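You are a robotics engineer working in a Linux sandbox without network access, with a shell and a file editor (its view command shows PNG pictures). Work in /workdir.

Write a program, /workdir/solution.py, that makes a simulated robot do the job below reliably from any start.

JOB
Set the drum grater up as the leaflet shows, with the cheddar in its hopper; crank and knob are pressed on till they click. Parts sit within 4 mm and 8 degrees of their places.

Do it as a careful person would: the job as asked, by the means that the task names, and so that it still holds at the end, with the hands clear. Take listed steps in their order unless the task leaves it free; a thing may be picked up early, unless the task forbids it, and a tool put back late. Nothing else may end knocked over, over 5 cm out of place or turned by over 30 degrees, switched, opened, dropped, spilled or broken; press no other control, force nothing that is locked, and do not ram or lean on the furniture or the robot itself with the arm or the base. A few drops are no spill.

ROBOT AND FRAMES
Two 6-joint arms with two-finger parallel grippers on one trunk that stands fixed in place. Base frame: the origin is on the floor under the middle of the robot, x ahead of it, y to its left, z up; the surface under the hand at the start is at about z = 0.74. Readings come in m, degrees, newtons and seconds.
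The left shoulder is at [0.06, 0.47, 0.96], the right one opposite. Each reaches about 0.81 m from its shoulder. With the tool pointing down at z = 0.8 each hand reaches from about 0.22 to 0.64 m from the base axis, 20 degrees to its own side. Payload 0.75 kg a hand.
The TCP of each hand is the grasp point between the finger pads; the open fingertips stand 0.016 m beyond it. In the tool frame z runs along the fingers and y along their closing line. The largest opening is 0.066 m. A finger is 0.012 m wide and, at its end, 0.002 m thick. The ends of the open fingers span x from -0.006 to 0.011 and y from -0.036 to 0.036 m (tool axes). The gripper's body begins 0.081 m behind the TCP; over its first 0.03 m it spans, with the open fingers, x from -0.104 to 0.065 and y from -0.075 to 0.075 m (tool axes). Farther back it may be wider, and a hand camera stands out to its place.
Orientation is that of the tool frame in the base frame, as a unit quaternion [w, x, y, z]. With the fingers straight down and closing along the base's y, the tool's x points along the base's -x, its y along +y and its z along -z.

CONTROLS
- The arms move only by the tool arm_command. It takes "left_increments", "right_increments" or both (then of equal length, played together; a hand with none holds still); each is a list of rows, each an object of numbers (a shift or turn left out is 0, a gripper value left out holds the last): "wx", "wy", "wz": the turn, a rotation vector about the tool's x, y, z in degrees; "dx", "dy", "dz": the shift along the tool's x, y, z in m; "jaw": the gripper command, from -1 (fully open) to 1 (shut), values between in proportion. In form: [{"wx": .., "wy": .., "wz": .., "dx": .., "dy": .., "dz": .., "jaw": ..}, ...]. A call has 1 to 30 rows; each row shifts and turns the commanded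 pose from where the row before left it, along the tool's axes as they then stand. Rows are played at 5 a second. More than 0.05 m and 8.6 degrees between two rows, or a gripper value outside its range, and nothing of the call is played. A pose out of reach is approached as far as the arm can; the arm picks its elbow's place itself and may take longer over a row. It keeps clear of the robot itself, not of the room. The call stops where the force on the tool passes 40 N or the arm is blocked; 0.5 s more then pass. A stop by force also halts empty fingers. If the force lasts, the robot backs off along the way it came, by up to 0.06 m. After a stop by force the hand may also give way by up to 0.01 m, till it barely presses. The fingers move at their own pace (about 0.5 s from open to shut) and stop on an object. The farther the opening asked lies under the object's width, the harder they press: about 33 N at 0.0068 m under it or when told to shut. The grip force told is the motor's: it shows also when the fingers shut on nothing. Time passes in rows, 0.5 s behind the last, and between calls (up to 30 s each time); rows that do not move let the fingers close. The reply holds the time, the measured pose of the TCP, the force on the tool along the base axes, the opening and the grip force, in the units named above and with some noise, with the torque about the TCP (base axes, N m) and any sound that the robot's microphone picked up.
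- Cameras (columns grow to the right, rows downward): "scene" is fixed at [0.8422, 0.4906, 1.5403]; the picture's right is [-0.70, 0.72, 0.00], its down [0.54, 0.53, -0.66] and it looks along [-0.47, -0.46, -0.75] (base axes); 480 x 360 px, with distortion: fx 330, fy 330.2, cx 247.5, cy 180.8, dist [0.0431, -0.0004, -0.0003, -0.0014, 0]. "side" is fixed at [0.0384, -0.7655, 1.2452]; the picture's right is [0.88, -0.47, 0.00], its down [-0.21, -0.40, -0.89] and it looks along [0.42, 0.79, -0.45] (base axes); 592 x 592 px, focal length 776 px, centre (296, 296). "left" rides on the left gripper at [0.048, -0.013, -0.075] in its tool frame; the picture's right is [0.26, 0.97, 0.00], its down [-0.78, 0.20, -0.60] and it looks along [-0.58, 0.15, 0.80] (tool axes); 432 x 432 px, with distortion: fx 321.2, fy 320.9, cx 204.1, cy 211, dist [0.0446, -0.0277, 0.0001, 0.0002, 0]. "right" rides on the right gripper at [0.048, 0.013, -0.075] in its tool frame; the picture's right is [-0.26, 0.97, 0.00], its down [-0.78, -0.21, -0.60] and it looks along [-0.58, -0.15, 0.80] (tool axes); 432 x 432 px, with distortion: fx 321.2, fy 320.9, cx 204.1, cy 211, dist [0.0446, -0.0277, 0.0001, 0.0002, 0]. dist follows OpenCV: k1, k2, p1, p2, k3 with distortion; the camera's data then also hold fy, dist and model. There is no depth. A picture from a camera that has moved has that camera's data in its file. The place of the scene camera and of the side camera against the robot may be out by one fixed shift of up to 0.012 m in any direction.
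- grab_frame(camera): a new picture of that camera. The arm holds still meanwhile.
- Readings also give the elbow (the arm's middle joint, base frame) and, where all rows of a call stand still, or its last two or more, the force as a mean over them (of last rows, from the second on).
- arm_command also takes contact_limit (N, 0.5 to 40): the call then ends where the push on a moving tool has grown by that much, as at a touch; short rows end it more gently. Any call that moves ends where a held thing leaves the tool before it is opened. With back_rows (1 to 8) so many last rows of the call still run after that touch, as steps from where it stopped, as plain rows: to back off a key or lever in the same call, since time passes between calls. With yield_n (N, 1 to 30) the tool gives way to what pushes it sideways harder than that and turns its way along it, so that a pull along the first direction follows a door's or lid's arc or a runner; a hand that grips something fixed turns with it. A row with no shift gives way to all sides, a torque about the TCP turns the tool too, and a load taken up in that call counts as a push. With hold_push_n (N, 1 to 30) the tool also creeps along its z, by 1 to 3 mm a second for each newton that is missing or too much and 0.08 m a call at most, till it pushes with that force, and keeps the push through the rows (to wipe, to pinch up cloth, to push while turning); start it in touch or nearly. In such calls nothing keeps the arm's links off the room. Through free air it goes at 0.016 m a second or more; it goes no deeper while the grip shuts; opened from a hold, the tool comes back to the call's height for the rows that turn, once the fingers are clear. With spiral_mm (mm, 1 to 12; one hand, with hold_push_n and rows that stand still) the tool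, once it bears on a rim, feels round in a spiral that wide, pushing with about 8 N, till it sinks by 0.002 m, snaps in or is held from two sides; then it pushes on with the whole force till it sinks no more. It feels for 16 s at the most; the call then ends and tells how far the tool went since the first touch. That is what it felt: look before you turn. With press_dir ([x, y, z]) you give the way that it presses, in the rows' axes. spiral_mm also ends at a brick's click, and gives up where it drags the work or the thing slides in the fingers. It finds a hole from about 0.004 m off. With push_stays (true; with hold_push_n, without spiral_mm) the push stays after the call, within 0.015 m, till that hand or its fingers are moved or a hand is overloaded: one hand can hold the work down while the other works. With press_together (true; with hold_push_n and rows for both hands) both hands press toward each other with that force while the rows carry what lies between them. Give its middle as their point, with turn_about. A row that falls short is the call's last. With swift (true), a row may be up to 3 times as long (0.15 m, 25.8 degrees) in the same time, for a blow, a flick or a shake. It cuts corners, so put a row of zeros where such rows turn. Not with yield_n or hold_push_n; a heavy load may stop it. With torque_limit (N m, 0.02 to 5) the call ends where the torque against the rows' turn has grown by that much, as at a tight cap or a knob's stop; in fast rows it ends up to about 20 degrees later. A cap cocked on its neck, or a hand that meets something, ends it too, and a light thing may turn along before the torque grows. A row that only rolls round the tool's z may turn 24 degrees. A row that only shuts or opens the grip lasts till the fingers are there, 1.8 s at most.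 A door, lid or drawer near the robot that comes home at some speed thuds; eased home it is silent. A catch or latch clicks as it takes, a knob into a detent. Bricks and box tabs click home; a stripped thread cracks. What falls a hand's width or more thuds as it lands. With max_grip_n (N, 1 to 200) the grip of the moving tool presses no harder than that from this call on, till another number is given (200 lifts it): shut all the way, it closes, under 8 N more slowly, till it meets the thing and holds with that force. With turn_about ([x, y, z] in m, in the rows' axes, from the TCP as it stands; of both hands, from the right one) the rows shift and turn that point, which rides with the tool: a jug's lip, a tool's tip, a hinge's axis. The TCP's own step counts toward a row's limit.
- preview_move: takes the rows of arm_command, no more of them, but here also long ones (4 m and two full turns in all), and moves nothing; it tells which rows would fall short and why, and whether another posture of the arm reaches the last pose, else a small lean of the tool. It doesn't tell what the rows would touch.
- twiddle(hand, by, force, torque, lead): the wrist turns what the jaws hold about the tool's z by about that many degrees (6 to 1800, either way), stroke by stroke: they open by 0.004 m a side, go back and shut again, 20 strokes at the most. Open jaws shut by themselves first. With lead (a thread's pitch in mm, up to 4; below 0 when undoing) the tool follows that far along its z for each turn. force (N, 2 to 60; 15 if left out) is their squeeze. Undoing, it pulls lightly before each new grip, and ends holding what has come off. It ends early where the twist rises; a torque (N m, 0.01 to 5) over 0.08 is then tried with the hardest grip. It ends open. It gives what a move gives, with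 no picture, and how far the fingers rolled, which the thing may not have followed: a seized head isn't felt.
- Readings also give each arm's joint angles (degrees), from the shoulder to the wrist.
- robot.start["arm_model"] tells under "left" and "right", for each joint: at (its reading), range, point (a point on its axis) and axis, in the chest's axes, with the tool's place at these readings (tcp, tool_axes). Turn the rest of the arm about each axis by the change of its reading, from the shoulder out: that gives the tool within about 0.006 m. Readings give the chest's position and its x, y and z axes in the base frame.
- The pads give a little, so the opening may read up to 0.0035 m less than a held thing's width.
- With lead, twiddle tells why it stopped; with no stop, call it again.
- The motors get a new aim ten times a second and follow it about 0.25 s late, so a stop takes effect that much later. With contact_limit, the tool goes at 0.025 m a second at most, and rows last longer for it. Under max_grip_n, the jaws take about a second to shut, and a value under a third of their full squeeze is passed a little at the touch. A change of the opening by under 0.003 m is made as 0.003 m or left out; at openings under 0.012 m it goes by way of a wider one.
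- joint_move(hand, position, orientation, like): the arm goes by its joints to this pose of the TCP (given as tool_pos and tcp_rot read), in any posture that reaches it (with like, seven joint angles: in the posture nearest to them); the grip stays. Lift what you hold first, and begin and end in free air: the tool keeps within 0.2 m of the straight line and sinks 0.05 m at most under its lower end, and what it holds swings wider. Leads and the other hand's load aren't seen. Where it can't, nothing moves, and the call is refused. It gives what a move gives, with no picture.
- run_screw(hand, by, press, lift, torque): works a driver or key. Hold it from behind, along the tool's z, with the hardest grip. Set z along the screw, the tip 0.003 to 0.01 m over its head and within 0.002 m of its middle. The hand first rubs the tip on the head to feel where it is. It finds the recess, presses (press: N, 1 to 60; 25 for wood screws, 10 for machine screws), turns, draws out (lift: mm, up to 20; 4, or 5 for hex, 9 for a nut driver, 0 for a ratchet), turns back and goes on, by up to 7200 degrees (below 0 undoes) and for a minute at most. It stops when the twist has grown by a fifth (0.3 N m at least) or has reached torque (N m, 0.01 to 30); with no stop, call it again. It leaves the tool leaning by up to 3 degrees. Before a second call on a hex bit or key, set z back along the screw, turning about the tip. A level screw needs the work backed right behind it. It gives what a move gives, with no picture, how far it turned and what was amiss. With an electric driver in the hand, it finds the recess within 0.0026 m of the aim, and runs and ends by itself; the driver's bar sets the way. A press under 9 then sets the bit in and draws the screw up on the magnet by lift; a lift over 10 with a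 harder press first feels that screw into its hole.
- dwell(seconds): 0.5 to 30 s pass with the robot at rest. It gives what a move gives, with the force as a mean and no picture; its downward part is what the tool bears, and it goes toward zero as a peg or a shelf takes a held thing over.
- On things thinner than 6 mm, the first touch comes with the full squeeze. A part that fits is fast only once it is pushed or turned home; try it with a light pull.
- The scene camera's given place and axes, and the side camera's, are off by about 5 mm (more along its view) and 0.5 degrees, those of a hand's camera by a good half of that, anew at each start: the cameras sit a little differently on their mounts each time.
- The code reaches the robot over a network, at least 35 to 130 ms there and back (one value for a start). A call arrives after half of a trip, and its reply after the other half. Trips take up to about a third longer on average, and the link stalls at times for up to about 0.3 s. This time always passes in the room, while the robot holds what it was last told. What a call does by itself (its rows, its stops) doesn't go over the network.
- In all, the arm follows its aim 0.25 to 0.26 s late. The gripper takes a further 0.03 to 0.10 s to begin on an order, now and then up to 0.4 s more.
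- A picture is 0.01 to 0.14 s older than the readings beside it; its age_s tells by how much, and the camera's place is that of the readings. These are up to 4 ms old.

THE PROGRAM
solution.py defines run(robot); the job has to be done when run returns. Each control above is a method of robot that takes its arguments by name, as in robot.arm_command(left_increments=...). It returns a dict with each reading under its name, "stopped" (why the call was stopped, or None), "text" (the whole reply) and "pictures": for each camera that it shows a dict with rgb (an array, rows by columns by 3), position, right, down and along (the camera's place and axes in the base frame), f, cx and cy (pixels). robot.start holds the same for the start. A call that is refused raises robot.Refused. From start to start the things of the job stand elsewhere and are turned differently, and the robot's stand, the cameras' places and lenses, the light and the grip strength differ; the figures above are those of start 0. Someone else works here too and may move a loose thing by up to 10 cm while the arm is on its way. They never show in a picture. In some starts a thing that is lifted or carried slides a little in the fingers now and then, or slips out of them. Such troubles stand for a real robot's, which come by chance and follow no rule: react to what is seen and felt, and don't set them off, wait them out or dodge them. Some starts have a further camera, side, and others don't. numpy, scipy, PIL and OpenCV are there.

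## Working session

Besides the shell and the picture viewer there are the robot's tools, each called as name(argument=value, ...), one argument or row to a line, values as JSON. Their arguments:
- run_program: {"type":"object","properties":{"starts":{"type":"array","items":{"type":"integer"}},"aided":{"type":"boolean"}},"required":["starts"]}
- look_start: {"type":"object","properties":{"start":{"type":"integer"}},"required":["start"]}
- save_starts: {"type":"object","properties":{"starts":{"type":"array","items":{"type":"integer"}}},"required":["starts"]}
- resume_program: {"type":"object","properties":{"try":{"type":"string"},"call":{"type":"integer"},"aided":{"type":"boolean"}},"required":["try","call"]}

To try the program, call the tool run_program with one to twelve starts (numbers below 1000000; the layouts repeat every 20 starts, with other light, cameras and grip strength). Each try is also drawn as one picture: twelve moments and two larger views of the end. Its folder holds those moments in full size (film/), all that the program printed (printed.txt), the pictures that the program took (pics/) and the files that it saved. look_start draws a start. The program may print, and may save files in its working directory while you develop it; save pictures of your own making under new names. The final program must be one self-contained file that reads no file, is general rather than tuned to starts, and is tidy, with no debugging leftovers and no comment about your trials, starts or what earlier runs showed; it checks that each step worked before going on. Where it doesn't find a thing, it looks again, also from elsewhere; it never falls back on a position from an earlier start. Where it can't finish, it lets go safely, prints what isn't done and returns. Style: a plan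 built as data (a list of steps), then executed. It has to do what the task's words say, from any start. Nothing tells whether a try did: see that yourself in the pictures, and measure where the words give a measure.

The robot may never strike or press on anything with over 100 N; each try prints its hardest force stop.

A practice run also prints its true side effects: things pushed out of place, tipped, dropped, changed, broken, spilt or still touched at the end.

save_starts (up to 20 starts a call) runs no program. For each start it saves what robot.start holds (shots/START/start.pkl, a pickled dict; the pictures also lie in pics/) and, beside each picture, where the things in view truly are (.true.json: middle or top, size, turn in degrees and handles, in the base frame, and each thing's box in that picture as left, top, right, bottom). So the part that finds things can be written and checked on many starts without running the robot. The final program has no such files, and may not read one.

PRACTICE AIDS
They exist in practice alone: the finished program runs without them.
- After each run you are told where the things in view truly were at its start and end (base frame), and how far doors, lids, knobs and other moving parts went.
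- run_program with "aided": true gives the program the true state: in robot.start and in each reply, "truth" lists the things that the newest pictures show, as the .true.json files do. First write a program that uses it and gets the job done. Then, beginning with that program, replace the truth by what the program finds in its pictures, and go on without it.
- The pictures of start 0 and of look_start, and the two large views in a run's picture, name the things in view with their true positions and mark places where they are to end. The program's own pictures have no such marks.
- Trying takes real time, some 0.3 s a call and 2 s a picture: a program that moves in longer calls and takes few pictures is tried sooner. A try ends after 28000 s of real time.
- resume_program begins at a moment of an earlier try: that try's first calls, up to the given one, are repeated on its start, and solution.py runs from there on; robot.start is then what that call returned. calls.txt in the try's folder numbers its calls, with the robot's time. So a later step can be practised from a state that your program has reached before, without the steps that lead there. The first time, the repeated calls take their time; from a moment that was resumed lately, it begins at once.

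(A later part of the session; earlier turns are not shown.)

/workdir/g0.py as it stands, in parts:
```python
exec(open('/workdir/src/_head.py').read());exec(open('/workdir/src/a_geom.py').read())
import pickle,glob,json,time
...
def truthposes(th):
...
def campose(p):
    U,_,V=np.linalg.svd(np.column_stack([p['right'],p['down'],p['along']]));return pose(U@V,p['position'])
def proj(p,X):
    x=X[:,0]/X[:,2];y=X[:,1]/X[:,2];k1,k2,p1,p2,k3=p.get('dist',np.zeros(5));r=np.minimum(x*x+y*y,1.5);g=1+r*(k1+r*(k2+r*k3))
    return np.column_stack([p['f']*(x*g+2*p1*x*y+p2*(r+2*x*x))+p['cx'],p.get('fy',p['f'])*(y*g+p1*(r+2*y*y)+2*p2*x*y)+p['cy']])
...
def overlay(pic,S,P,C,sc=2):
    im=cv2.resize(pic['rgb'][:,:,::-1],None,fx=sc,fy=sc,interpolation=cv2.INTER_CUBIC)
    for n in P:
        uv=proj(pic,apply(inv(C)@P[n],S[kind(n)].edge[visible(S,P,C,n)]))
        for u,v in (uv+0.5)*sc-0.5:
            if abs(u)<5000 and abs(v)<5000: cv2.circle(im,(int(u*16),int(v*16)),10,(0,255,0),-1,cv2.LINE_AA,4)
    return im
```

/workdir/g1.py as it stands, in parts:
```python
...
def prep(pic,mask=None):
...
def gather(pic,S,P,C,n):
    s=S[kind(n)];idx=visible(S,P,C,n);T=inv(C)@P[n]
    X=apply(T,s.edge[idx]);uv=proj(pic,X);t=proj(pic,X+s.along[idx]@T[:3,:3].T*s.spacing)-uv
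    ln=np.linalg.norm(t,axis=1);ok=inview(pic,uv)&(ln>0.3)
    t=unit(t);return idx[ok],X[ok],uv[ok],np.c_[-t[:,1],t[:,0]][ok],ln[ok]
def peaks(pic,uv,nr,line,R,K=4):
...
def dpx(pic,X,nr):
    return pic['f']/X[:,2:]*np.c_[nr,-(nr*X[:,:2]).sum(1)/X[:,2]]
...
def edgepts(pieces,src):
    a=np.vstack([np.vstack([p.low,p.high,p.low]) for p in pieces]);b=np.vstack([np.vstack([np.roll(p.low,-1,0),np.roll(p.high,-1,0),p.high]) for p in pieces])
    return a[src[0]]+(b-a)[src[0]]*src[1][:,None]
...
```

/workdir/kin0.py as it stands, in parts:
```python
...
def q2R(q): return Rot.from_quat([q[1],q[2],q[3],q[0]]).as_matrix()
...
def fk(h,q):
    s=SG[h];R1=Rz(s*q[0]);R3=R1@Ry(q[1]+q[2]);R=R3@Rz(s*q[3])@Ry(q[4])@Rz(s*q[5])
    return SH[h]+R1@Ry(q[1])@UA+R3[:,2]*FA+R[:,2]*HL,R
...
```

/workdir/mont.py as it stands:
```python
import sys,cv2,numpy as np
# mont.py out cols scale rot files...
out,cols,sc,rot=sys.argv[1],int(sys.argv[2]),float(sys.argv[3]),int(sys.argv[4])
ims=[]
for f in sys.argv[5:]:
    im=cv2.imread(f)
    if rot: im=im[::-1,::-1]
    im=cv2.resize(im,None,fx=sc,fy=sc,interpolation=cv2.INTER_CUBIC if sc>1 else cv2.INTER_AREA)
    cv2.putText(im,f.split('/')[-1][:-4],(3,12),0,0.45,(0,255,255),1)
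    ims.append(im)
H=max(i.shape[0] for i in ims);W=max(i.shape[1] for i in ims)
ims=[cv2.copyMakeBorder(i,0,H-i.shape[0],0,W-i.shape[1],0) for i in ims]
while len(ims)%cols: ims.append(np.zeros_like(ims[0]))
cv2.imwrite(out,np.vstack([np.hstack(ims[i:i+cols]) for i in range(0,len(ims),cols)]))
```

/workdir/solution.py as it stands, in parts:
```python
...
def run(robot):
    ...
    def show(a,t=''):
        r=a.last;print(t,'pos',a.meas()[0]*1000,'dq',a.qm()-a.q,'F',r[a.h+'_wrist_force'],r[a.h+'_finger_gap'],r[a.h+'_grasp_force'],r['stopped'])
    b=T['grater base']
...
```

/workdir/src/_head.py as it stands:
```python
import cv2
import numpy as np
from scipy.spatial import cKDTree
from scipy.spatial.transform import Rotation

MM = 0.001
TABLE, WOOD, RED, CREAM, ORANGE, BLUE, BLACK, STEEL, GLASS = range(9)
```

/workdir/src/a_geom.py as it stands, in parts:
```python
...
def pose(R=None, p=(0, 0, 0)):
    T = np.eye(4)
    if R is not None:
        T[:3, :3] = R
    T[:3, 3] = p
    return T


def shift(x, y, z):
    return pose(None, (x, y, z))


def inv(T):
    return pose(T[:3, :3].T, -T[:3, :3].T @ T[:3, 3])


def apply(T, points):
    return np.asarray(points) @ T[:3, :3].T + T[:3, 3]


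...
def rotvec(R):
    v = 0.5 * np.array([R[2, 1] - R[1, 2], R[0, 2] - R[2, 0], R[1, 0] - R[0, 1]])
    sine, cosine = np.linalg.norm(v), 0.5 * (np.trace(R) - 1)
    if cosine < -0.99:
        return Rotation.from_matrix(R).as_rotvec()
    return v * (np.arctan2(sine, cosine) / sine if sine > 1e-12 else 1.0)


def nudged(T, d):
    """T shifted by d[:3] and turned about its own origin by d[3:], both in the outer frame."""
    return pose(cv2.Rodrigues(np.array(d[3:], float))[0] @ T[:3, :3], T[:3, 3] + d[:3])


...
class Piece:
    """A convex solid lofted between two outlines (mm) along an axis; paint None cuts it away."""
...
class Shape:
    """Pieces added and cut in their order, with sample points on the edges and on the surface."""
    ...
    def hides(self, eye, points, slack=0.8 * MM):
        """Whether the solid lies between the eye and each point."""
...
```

View /workdir/v/a.png

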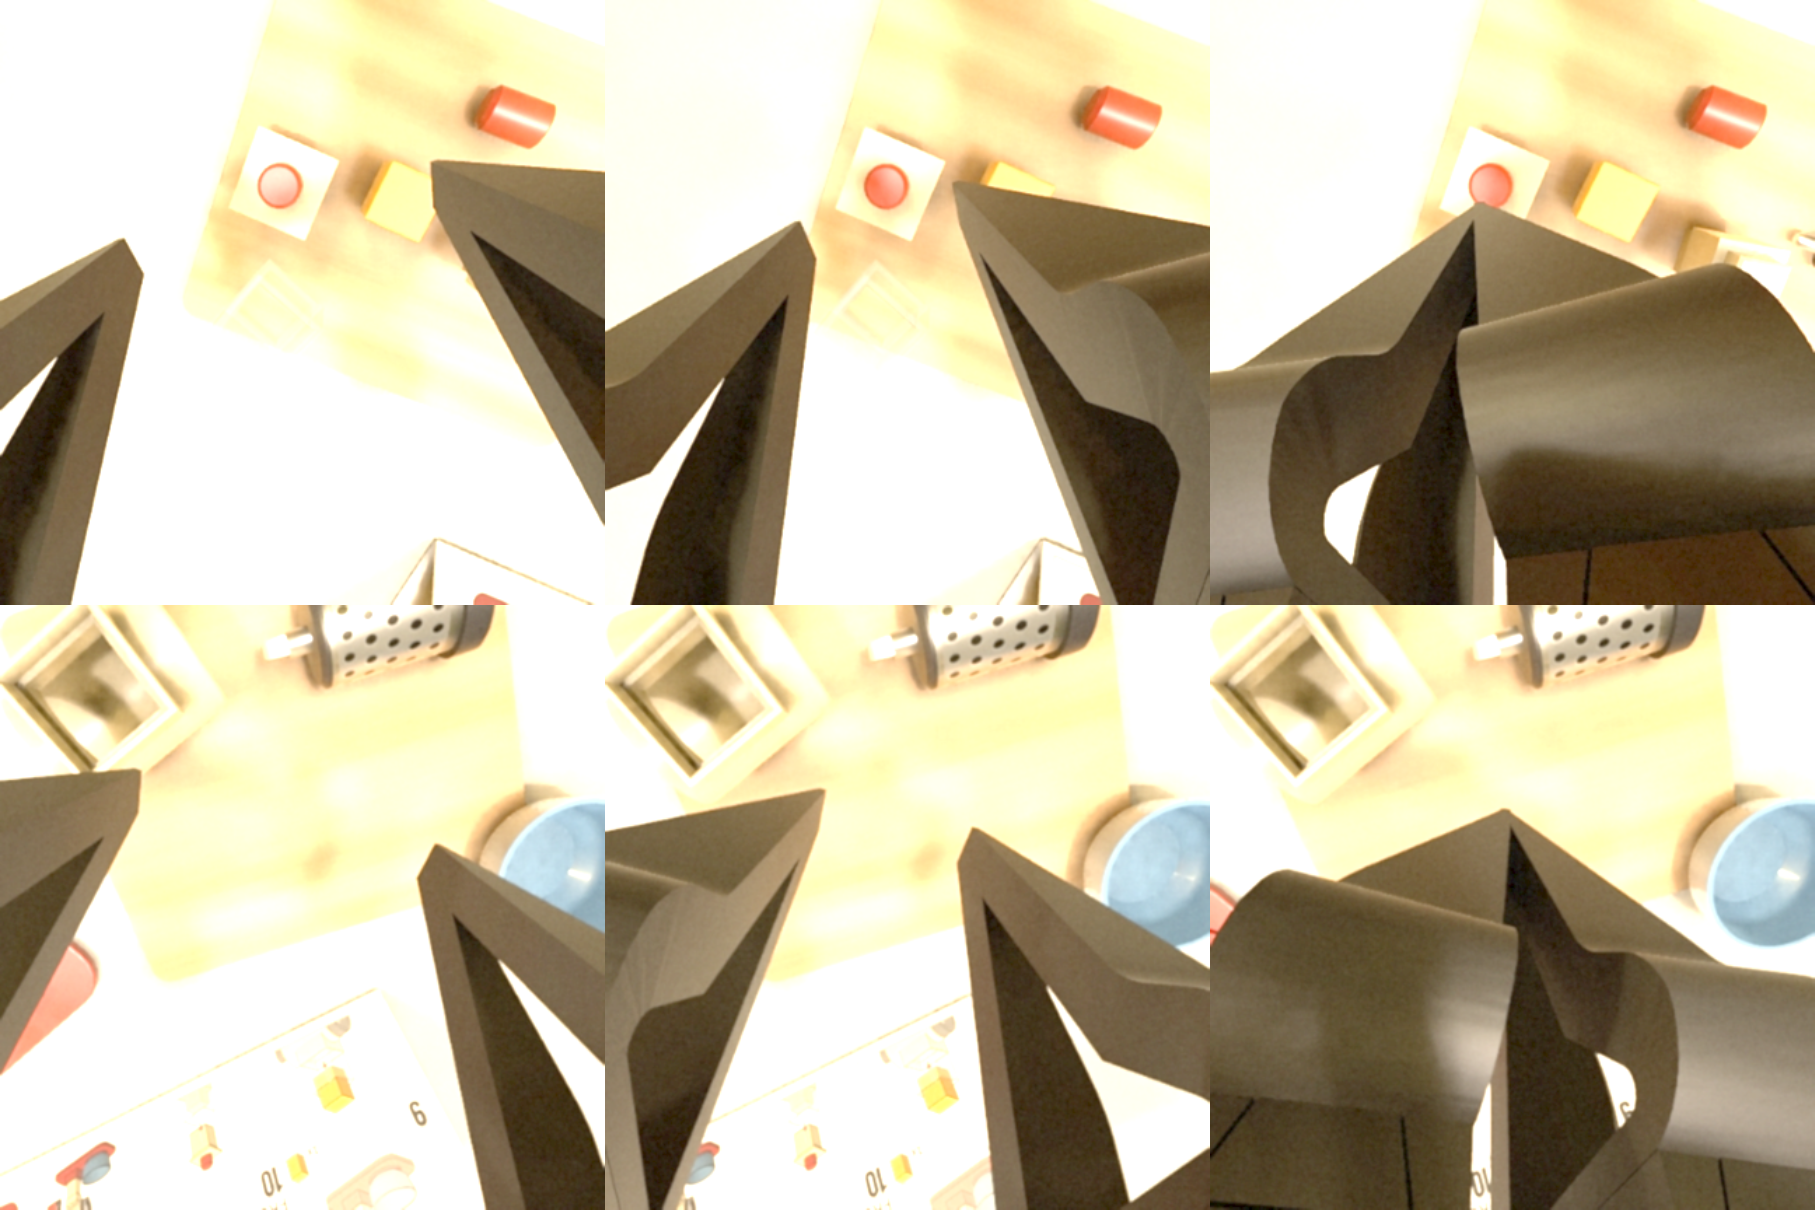

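```bash
cd /workdir && cat > t9.py <<'E'
from g0 import *
import kin0
np.set_printoptions(precision=4)
for s in range(0,20,2):
    st=pickle.load(open(f'sv/{s}/start.pk','rb'))
    h='right';q=np.array(st[h+'_joint angles'])[[0,1,3,4,5,6]];T=pose(kin0.q2R(st[h+'_tcp_rot']),st[h+'_tool_pos'])
    M=inv(T)@campose(st['pictures'][h]);p=st['pictures'][h]
    print(s,st['chest position'],np.round(1000*(kin0.fk(h,q)[0]-T[:3,3]),1),M[:3,3],rotvec(M[:3,:3]),p['rgb'].shape,round(p['f']),list(st['pictures'])[-1])
np.set_printoptions(precision=2)
for s in (0,1,2,3,11):
  for h in 'rl':
    o=[]
    for i in range(5):
        d=pickle.load(open(f'sv/{s}/s{h}{i}.pkl','rb'));p=d['pic'];P=truthposes(pickle.load(open(f'sv/{s}/start.pk','rb'))['truth'])
        g=np.mgrid[.25:.52:.01,-.6:.6:.01].reshape(2,-1).T;g=np.c_[g,np.full(len(g),.74)]
        for n in P:
            if n.startswith('bo') or n=='base':
                l=np.abs(apply(inv(P[n]),g));g=g[(l[:,0]>.16)|(l[:,1]>.14)]
        uv=proj(p,apply(inv(campose(p)),g)).astype(int);uv=uv[((uv>0)&(uv<431)).all(1)];c=p['rgb'][uv[:,1],uv[:,0]];c=np.median(c[c[:,1]>60],0);o.append(f'{c[1]:.0f} {c[0]/c[1]:.2f} {c[2]/c[1]:.2f}')
    print(s,h,' | '.join(o))
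E
python3 t9.py; grep -n -A8 "def qfine" t8.py
```

```text
0 [-0.0001, 0.0001, 0.9603] [ 0.  -0.1 -0.1] [ 0.0483  0.0133 -0.0737] [-0.4487 -0.5811  1.761 ] (432, 432, 3) 321 side
2 [0.0001, -0.0003, 0.9599] [0.3 0.1 0.7] [ 0.0477  0.0125 -0.0735] [-0.4466 -0.5809  1.759 ] (432, 432, 3) 321 side
4 [-0.0, 0.0002, 0.9599] [-0.4  0.3  0.3] [ 0.0479  0.0124 -0.0736] [-0.4475 -0.5841  1.76  ] (432, 432, 3) 321 side
6 [-0.0003, -0.0001, 0.9601] [-0.3 -0.   0. ] [ 0.0479  0.012  -0.0738] [-0.4472 -0.5795  1.7605] (432, 432, 3) 321 side
8 [-0.0001, 0.0002, 0.9601] [-0.1  0.1  0.6] [ 0.0482  0.0123 -0.0734] [-0.4495 -0.5837  1.7594] (432, 432, 3) 321 side
10 [-0.0001, -0.0, 0.96] [0.2 0.1 0.2] [ 0.0484  0.0134 -0.074 ] [-0.4465 -0.583   1.7598] (432, 432, 3) 321 side
12 [0.0, 0.0, 0.9598] [-0.3  0.4  0.5] [ 0.048   0.0132 -0.0737] [-0.4506 -0.5832  1.7597] (432, 432, 3) 321 side
14 [0.0001, -0.0001, 0.9599] [0.2 0.1 0.8] [ 0.0481  0.0125 -0.0737] [-0.4468 -0.5843  1.7589] (432, 432, 3) 321 side
16 [-0.0001, 0.0, 0.96] [-0.2  0.5  0.3] [ 0.0478  0.0125 -0.0737] [-0.4475 -0.5844  1.7583] (432, 432, 3) 321 side
18 [0.0, 0.0, 0.96] [0.3 0.2 0.6] [ 0.0487  0.0132 -0.0739] [-0.4456 -0.5842  1.7594] (432, 432, 3) 321 side
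0 r 165 1.13 0.75 | 120 1.14 0.69 | 158 1.12 0.73 | 123 1.17 0.69 | 124 1.15 0.70
0 l 146 1.14 0.77 | 121 1.21 0.68 | 138 1.16 0.72 | 127 1.20 0.69 | 130 1.18 0.68
1 r 169 1.15 0.74 | 140 1.18 0.69 | 153 1.16 0.71 | 142 1.18 0.70 | 124 1.20 0.69
1 l 150 1.11 0.75 | 125 1.18 0.69 | 147 1.13 0.72 | 133 1.18 0.70 | 135 1.14 0.70
2 r 166 1.12 0.75 | 119 1.17 0.70 | 139 1.13 0.73 | 135 1.14 0.72 | 127 1.16 0.72
2 l 130 1.21 0.72 | 111 1.25 0.68 | 139 1.21 0.71 | 110 1.26 0.68 | 114 1.25 0.67
3 r 126 1.12 0.75 | 96 1.17 0.68 | 122 1.12 0.71 | 110 1.15 0.70 | 123 1.14 0.72
3 l 127 1.12 0.74 | 131 1.15 0.73 | 139 1.12 0.73 | 137 1.15 0.71 | 108 1.16 0.69
11 r 133 1.09 0.80 | 128 1.09 0.79 | 144 1.10 0.78 | 122 1.12 0.78 | 120 1.14 0.77
11 l 141 1.03 0.84 | 111 1.08 0.77 | 112 1.06 0.80 | 109 1.08 0.79 | 123 1.07 0.77
4:def qfine(h,r):
5-    q=np.array(r[h+'_joint angles'])[[0,1,3,4,5,6]];p,R=fk(h,q)
6-    e=np.r_[np.array(r[h+'_tool_pos'])-p-(np.array(r['chest position'])-[0,0,0.9603]),Rot.from_matrix(q2R(r[h+'_tcp_rot'])@R.T).as_rotvec()]
7-    w=1/np.r_[[1e-4]*3,[8e-4]*3];J=jac(h,q)*w[:,None]*np.pi/180
8-    return q+np.linalg.solve(J.T@J+np.eye(6)/0.04**2,J.T@(e*w))
9-def tor(h,q):
10-    J=jac(h,q);p,R=fk(h,q);w=p-R[:,2]*0.2;e=SH[h]+Rz(SG[h]*q[0])@Ry(q[1])@UA
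11-    t=lambda x:-(J[:3].T+np.cross(J[3:].T,x-p))[:,2]
12-    return t(w+R[:,2]*0.1),t(w),t(e),t(w+R[:,2]*0.1-R[:,0]*0.1)
```

```bash
cd /workdir && cat > t10.py <<'E'
from g1 import *
import kin0
from scipy.optimize import least_squares
np.set_printoptions(precision=4)
V=[]
for f in sorted(glob.glob('runs/004_start*/finger*.pkl'))+[f for s in range(20) if s not in(9,15) for f in glob.glob(f'sv/{s}/s?[34].pkl')]:
    d=pickle.load(open(f,'rb'));d['s']=f.split('/')[1];prep(d['pic']);V.append(d)
M={}
for h in('left','right'):
    Ms=[inv(pose(kin0.q2R(v['read'][h+'_tcp_rot']),v['read'][h+'_tool_pos']))@campose(v['pic']) for v in V if v['hand']==h]
    a=np.array([np.r_[m[:3,3]*1000,rotvec(m[:3,:3])] for m in Ms]);print(h,np.median(a,0),a.std(0));a=np.median(a,0);M[h]=nudged(np.eye(4),a*np.r_[1e-3,1e-3,1e-3,1,1,1])
def fing(p):
    a0,a1,y0,t,z1,b0,b1,y1,T=p
    return [Piece(BLACK,np.array([[b1,T],[b0,T],[b0,y1],[b1,y1]]),np.array([[a1,t],[a0,t],[a0,y0],[a1,y0]]),-20,z1)]
p0=np.array([-6,6,0,2,16,-16,16,0,12.]);p=p0.copy()
keys=sorted({(v['s'],v['hand']) for v in V});E={k:np.zeros(6) for k in keys}
def FP(v,k): return pose(rot(2,180*k))@shift(0,v['read'][v['hand']+'_finger_gap']/2,0)
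for sig in(14,10,8,6,4,3,2,1.5,1,1):
    S=Shape(fing(p),1.5*MM);dE=[(edgepts(fing(p+e*.01),S.src)-S.edge)/.01 for e in np.eye(9)];N=9+6*len(keys);B=[]
    for v in V:
        kk=(v['s'],v['hand']);C=nudged(M[v['hand']],E[kk]);pic=v['pic']
        for k in(0,1):
            P={'f':FP(v,k),'g':FP(v,1-k)};idx,X,uv,nr,ln=gather(pic,{'f':S,'g':S},P,C,'f')
            T=inv(P['f'])@C;sil=~S.hides(T[:3,3],T[:3,3]+(S.edge[idx]+S.outward[idx]*.1*MM-T[:3,3])*2)&(S.edge[idx,2]>-0.0199)
            if v['read'][v['hand']+'_finger_gap']<.02: sil&=(S.edge[idx,1]>0.001)&(S.edge[idx,2]>-0.012)
            idx,X,uv,nr,ln=[a[sil] for a in(idx,X,uv,nr,ln)]
            if len(idx)<3: continue
            pos,wt=peaks(pic,uv,nr,S.line[idx],int(2.5*sig+2));wt=wt**30
            g=dpx(pic,X,nr)@C[:3,:3].T;Wp=apply(C,X);gl=g@P['f'][:3,:3]
            B.append((np.column_stack([(gl*d[idx]).sum(1) for d in dE]+[-g,-np.cross(Wp-C[:3,3],g)]),np.r_[np.arange(9),9+6*keys.index(kk)+np.arange(6)],pos,wt))
    pr=1/np.r_[[5]*9,np.tile(np.r_[[.002]*3,[.004]*3],len(keys))]**2;r0=np.r_[p0-p,-np.ravel([E[k] for k in keys])];x=np.zeros(N)
    for it in range(8):
        H=np.diag(pr);b=pr*r0;sc=[]
        for J,c,pos,wt in B:
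            e=wt*np.exp(-(pos-(J@x[c])[:,None])**2/2/sig**2);tot=e.sum(1)+.08;H[np.ix_(c,c)]+=J.T@(J*(e.sum(1)/tot/sig**2)[:,None]);b[c]+=J.T@((e*pos).sum(1)/tot/sig**2);sc.append(e.max(1).mean())
        x=np.linalg.solve(H,b)
    p=p+x[:9]
    for i,k in enumerate(keys):E[k]+=x[9+6*i:][:6]
    print(sig,p.round(2),np.mean(sc))
for h in M: a=np.array([E[k] for k in keys if k[1]==h])*np.r_[[1e3]*3,[57.3]*3];print(h,a.mean(0),a.std(0),(a[:,:3]@M[h][:3,:3]).std(0))
ims=[]
for v in [V[i] for i in(1,3,4,6,8,9)]:
    pic=dict(v['pic']);pic['rgb']=(255*np.clip(pic['rgb']/150.,0,1)**0.6).astype(np.uint8)
    ims.append(overlay(pic,{'f':S,'g':S},{'f':FP(v,0),'g':FP(v,1)},nudged(M[v['hand']],E[v['s'],v['hand']]),1.2))
cv2.imwrite('v/a.png',np.vstack([np.hstack(ims[:3]),np.hstack(ims[3:])]))
pickle.dump((M,E),open('fing.pkl','wb'))
E
python3 t10.py
```

```text
left [ 48.3251 -12.9766 -73.5901  -0.5441  -0.4191   1.2643] [1.0614 1.152  0.324  0.0014 0.0016 0.001 ]
right [ 48.2235  12.5016 -73.751   -0.4481  -0.5829   1.7591] [0.3788 0.3999 0.2034 0.0016 0.0013 0.0012]
14 [ -4.66   4.76   2.07   4.02  21.93 -15.35  15.52   4.12  17.03] 0.8967651856968374
10 [ -4.93   4.97   1.31   3.45  21.47 -15.37  15.45   4.04  16.05] 0.9021866914079885
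8 [ -5.03   5.09   1.2    3.11  20.98 -15.58  15.66   3.58  14.97] 0.9042259094215035
6 [ -5.15   5.18   0.95   2.59  20.17 -15.35  15.44   3.06  14.47] 0.9029318105397636
4 [ -5.19   5.21   0.72   2.17  19.39 -15.03  15.12   2.71  14.1 ] 0.8993878655624975
3 [ -5.19   5.21   0.69   2.01  19.27 -15.    15.08   2.66  13.85] 0.8954536021591943
2 [ -5.17   5.18   0.58   1.85  18.99 -14.91  14.96   2.52  13.56] 0.8853813295295219
1.5 [ -5.15   5.16   0.54   1.76  18.93 -14.89  14.93   2.47  13.47] 0.8778495399318074
1 [ -5.14   5.14   0.54   1.79  19.04 -14.94  14.97   2.49  13.55] 0.860017891939219
1 [ -5.14   5.14   0.55   1.8   19.07 -14.94  14.97   2.5   13.58] 0.8608227426338213
left [-1.9715  1.6639  0.1999  0.4226 -0.3267  0.015 ] [2.6564 1.621  3.26   0.166  0.263  0.1278] [1.3432 1.4702 4.0431]
right [-1.3697 -0.6522  0.4646 -0.6587 -0.3512  0.0021] [2.1893 1.2088 2.7703 0.1652 0.2812 0.1786] [1.16   1.4562 3.2346]
```

View /workdir/v/a.png

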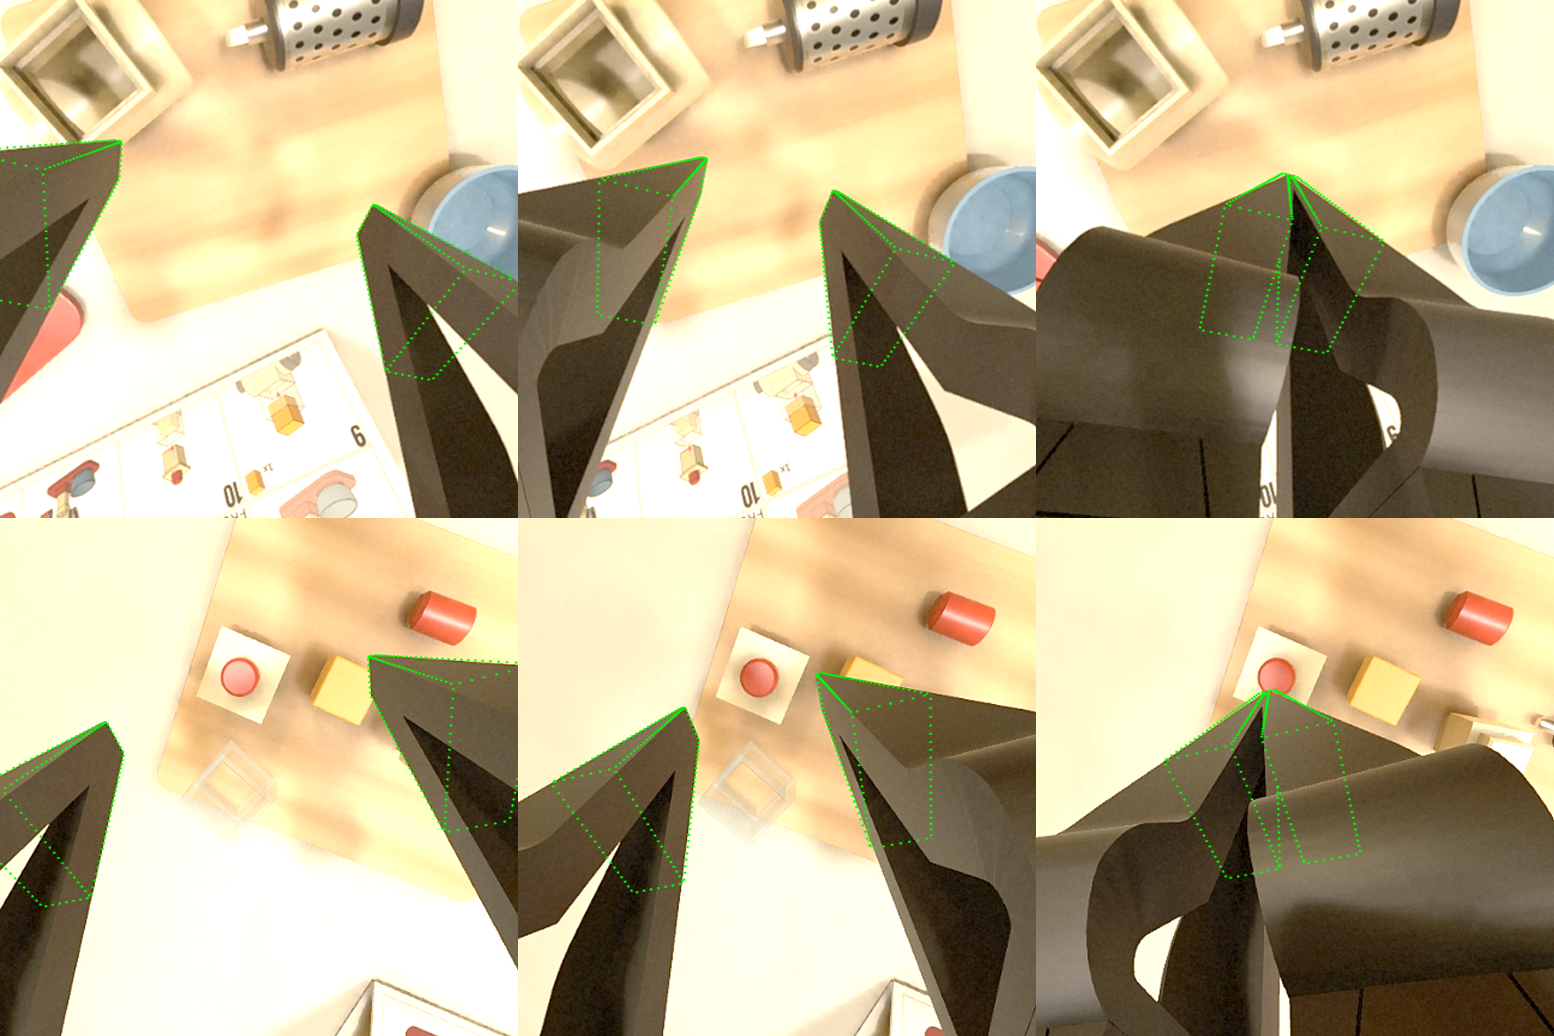

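```bash
cd /workdir && python3 - <<'E'
s=open('t10.py').read()
s=s.replace("return pose(rot(2,180*k))@shift","return pose(np.diag([1,1-2*k,1.]))@shift").replace("np.r_[[.002]*3,[.004]*3]","np.r_[[.002]*3,[.002]*3]").replace("p0=np.array([-6,6,0,2,16,-16,16,0,12.])","p0=np.array([-2,8,0,2,16,-12,18,0,12.])").replace("2,1.5,1,1)","2,2,2,1.5,1.5,1,1,1)")
open('t10.py','w').write(s)
E
python3 t10.py | tail -4; python3 mont.py v/a.png 3 1.3 1 runs/005_start15/g?.png
```

```text
1 [ -1.52   8.41  -0.25   1.13  16.57 -14.16  16.     3.1   16.44] 0.872086669204054
1 [ -1.52   8.41  -0.25   1.13  16.57 -14.17  16.     3.1   16.44] 0.8721230615448782
left [-0.2833  1.0316 -0.1292 -0.0489  0.0162 -0.0482] [2.7988 1.7647 3.1593 0.0837 0.0767 0.1131] [1.4676 1.666  3.9999]
right [ 0.3095  0.1855  0.1999 -0.0841 -0.0217  0.1348] [2.353  1.3499 2.7144 0.0796 0.0738 0.1402] [1.3149 1.6469 3.2072]
```

View /workdir/v/a.png

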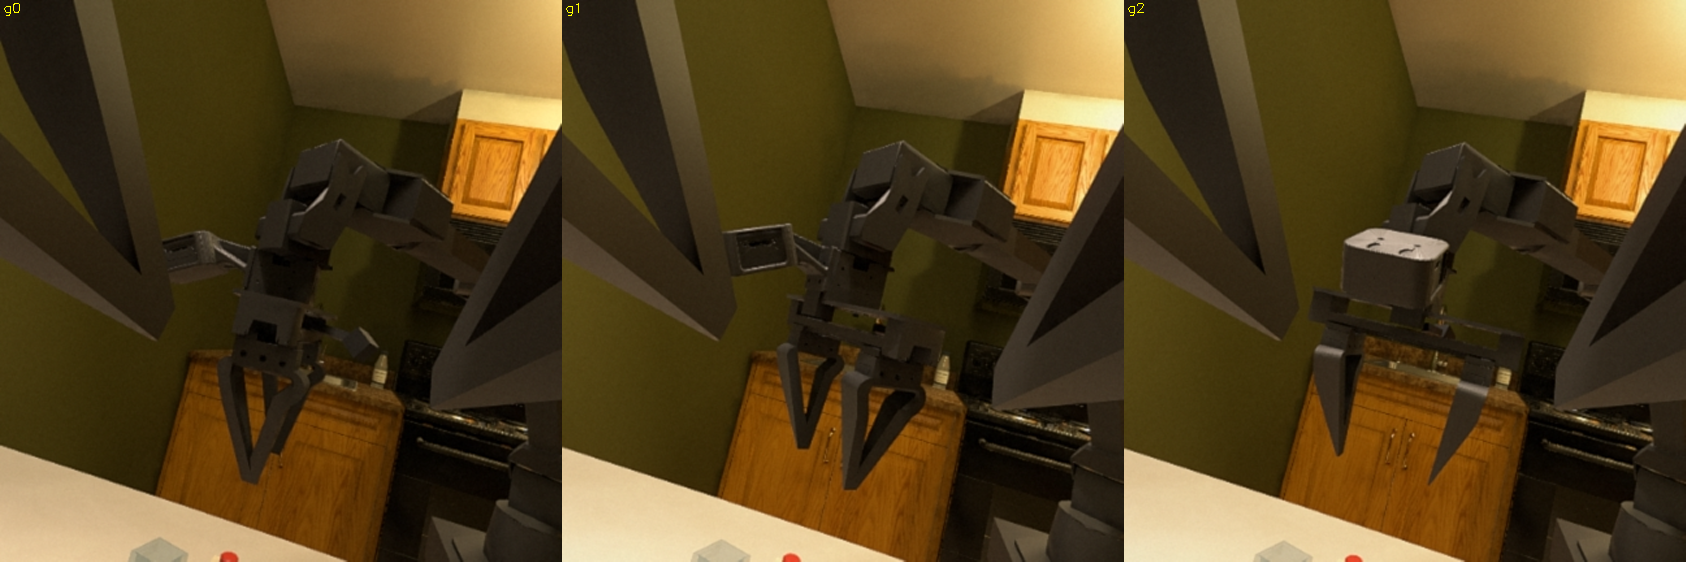

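```bash
cd /workdir
mkdir -p old && cp src/a_geom.py old/a_geom0.py && cp src/_head.py old/_head0.py && sed -i "s#/workdir/src/_head.py#/workdir/old/_head0.py#;s#/workdir/src/a_geom.py#/workdir/old/a_geom0.py#" g0.py
python3 -c "
import pickle
D=pickle.load(open('b1.pkl','rb'))[2];print({k:round(float(v),1) for k,v in D.items()})"
python3 - <<'E'
import pickle,cv2,numpy as np
o=[]
for f,c in(('sv/4/sr1',None),('sv/6/sr3',None),('sv/6/sl3',None)):
    im=cv2.imread(f+'.png')[::-1,::-1];o.append(cv2.resize((255*np.clip(im/220.,0,1)**.8).astype(np.uint8),None,fx=1.5,fy=1.5,interpolation=cv2.INTER_CUBIC))
cv2.imwrite('v/a.png',np.hstack(o))
E
```

```text
{'b_t': 9.7, 'b_r': 25.4, 'b_rx': -38.1, 'b_ro': 68.1, 'b_ri': 63.9, 'b_rh': 16.0, 'b_sx': 40.1, 'b_so': 40.3, 'b_si': 29.8, 'b_sf': 9.5, 'b_c': -1.4, 'b_L': 179.6, 'b_W': 111.6, 'p_a': 25.8, 'p_h1': 22.2, 'p_h2': 62.1, 'p_b': 22.1, 'p_c': 1.5, 'p_w': 32.1, 'r_zc': 50.1, 'r_in': 54.6, 'r_to': 48.2, 'r_ti': 43.3, 'r_tx': -4.1, 'r_fo': 37.9, 'r_fy': 37.8, 'r_fh': 17.2, 'r_nx': 31.2, 'r_ny': 23.8, 'r_wall': 33.0, 'r_hole': 12.7, 'r_led': 81.7, 'r_tj': 36.8, 'r_c': 1.3, 'r_d': 60.1, 'r_x0': -39.2, 'r_x1': 38.7, 'd_fl': 13.8, 'd_b': 50.0, 'd_b1': 77.1, 'd_b2': 81.9, 'd_c': 3.0, 'd_sh': 11.3, 'd_s1': 93.7, 'd_sq': 7.9, 'd_in': 44.0, 'd_D': 57.9, 'h_s': 41.5, 'h_sh': 9.7, 'h_i': 36.1, 'h_o': 46.3, 'h_h': 52.1, 'u_b': 34.3, 'u_h': 40.0, 'u_f': 44.0, 'u_k': 21.9, 'u_c': 1.9, 'u_w': 44.2, 'e_w': 31.5, 'e_h': 41.4, 'w_i': 85.4, 'w_f': 59.2, 'w_fh': 3.6, 'w_k': 74.7, 'w_kh': 8.7, 'w_m': 84.8, 'w_mh': 17.4, 'w_o': 91.9, 'c_hh': 15.9, 'c_bd': 24.1, 'c_bh': 9.8, 'c_aw': 15.2, 'c_a1': 9.4, 'c_pd': 7.6, 'c_sq': 8.8, 'c_hd': 24.0, 'c_px': 30.6, 'c_hx': -31.4, 'c_pl': 28.6, 'k_h': 10.7, 'k_c': 0.7, 'k_c2': 2.9, 'k_d': 23.8, 'k_l': 33.1, 'o_r':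 12.0}
```

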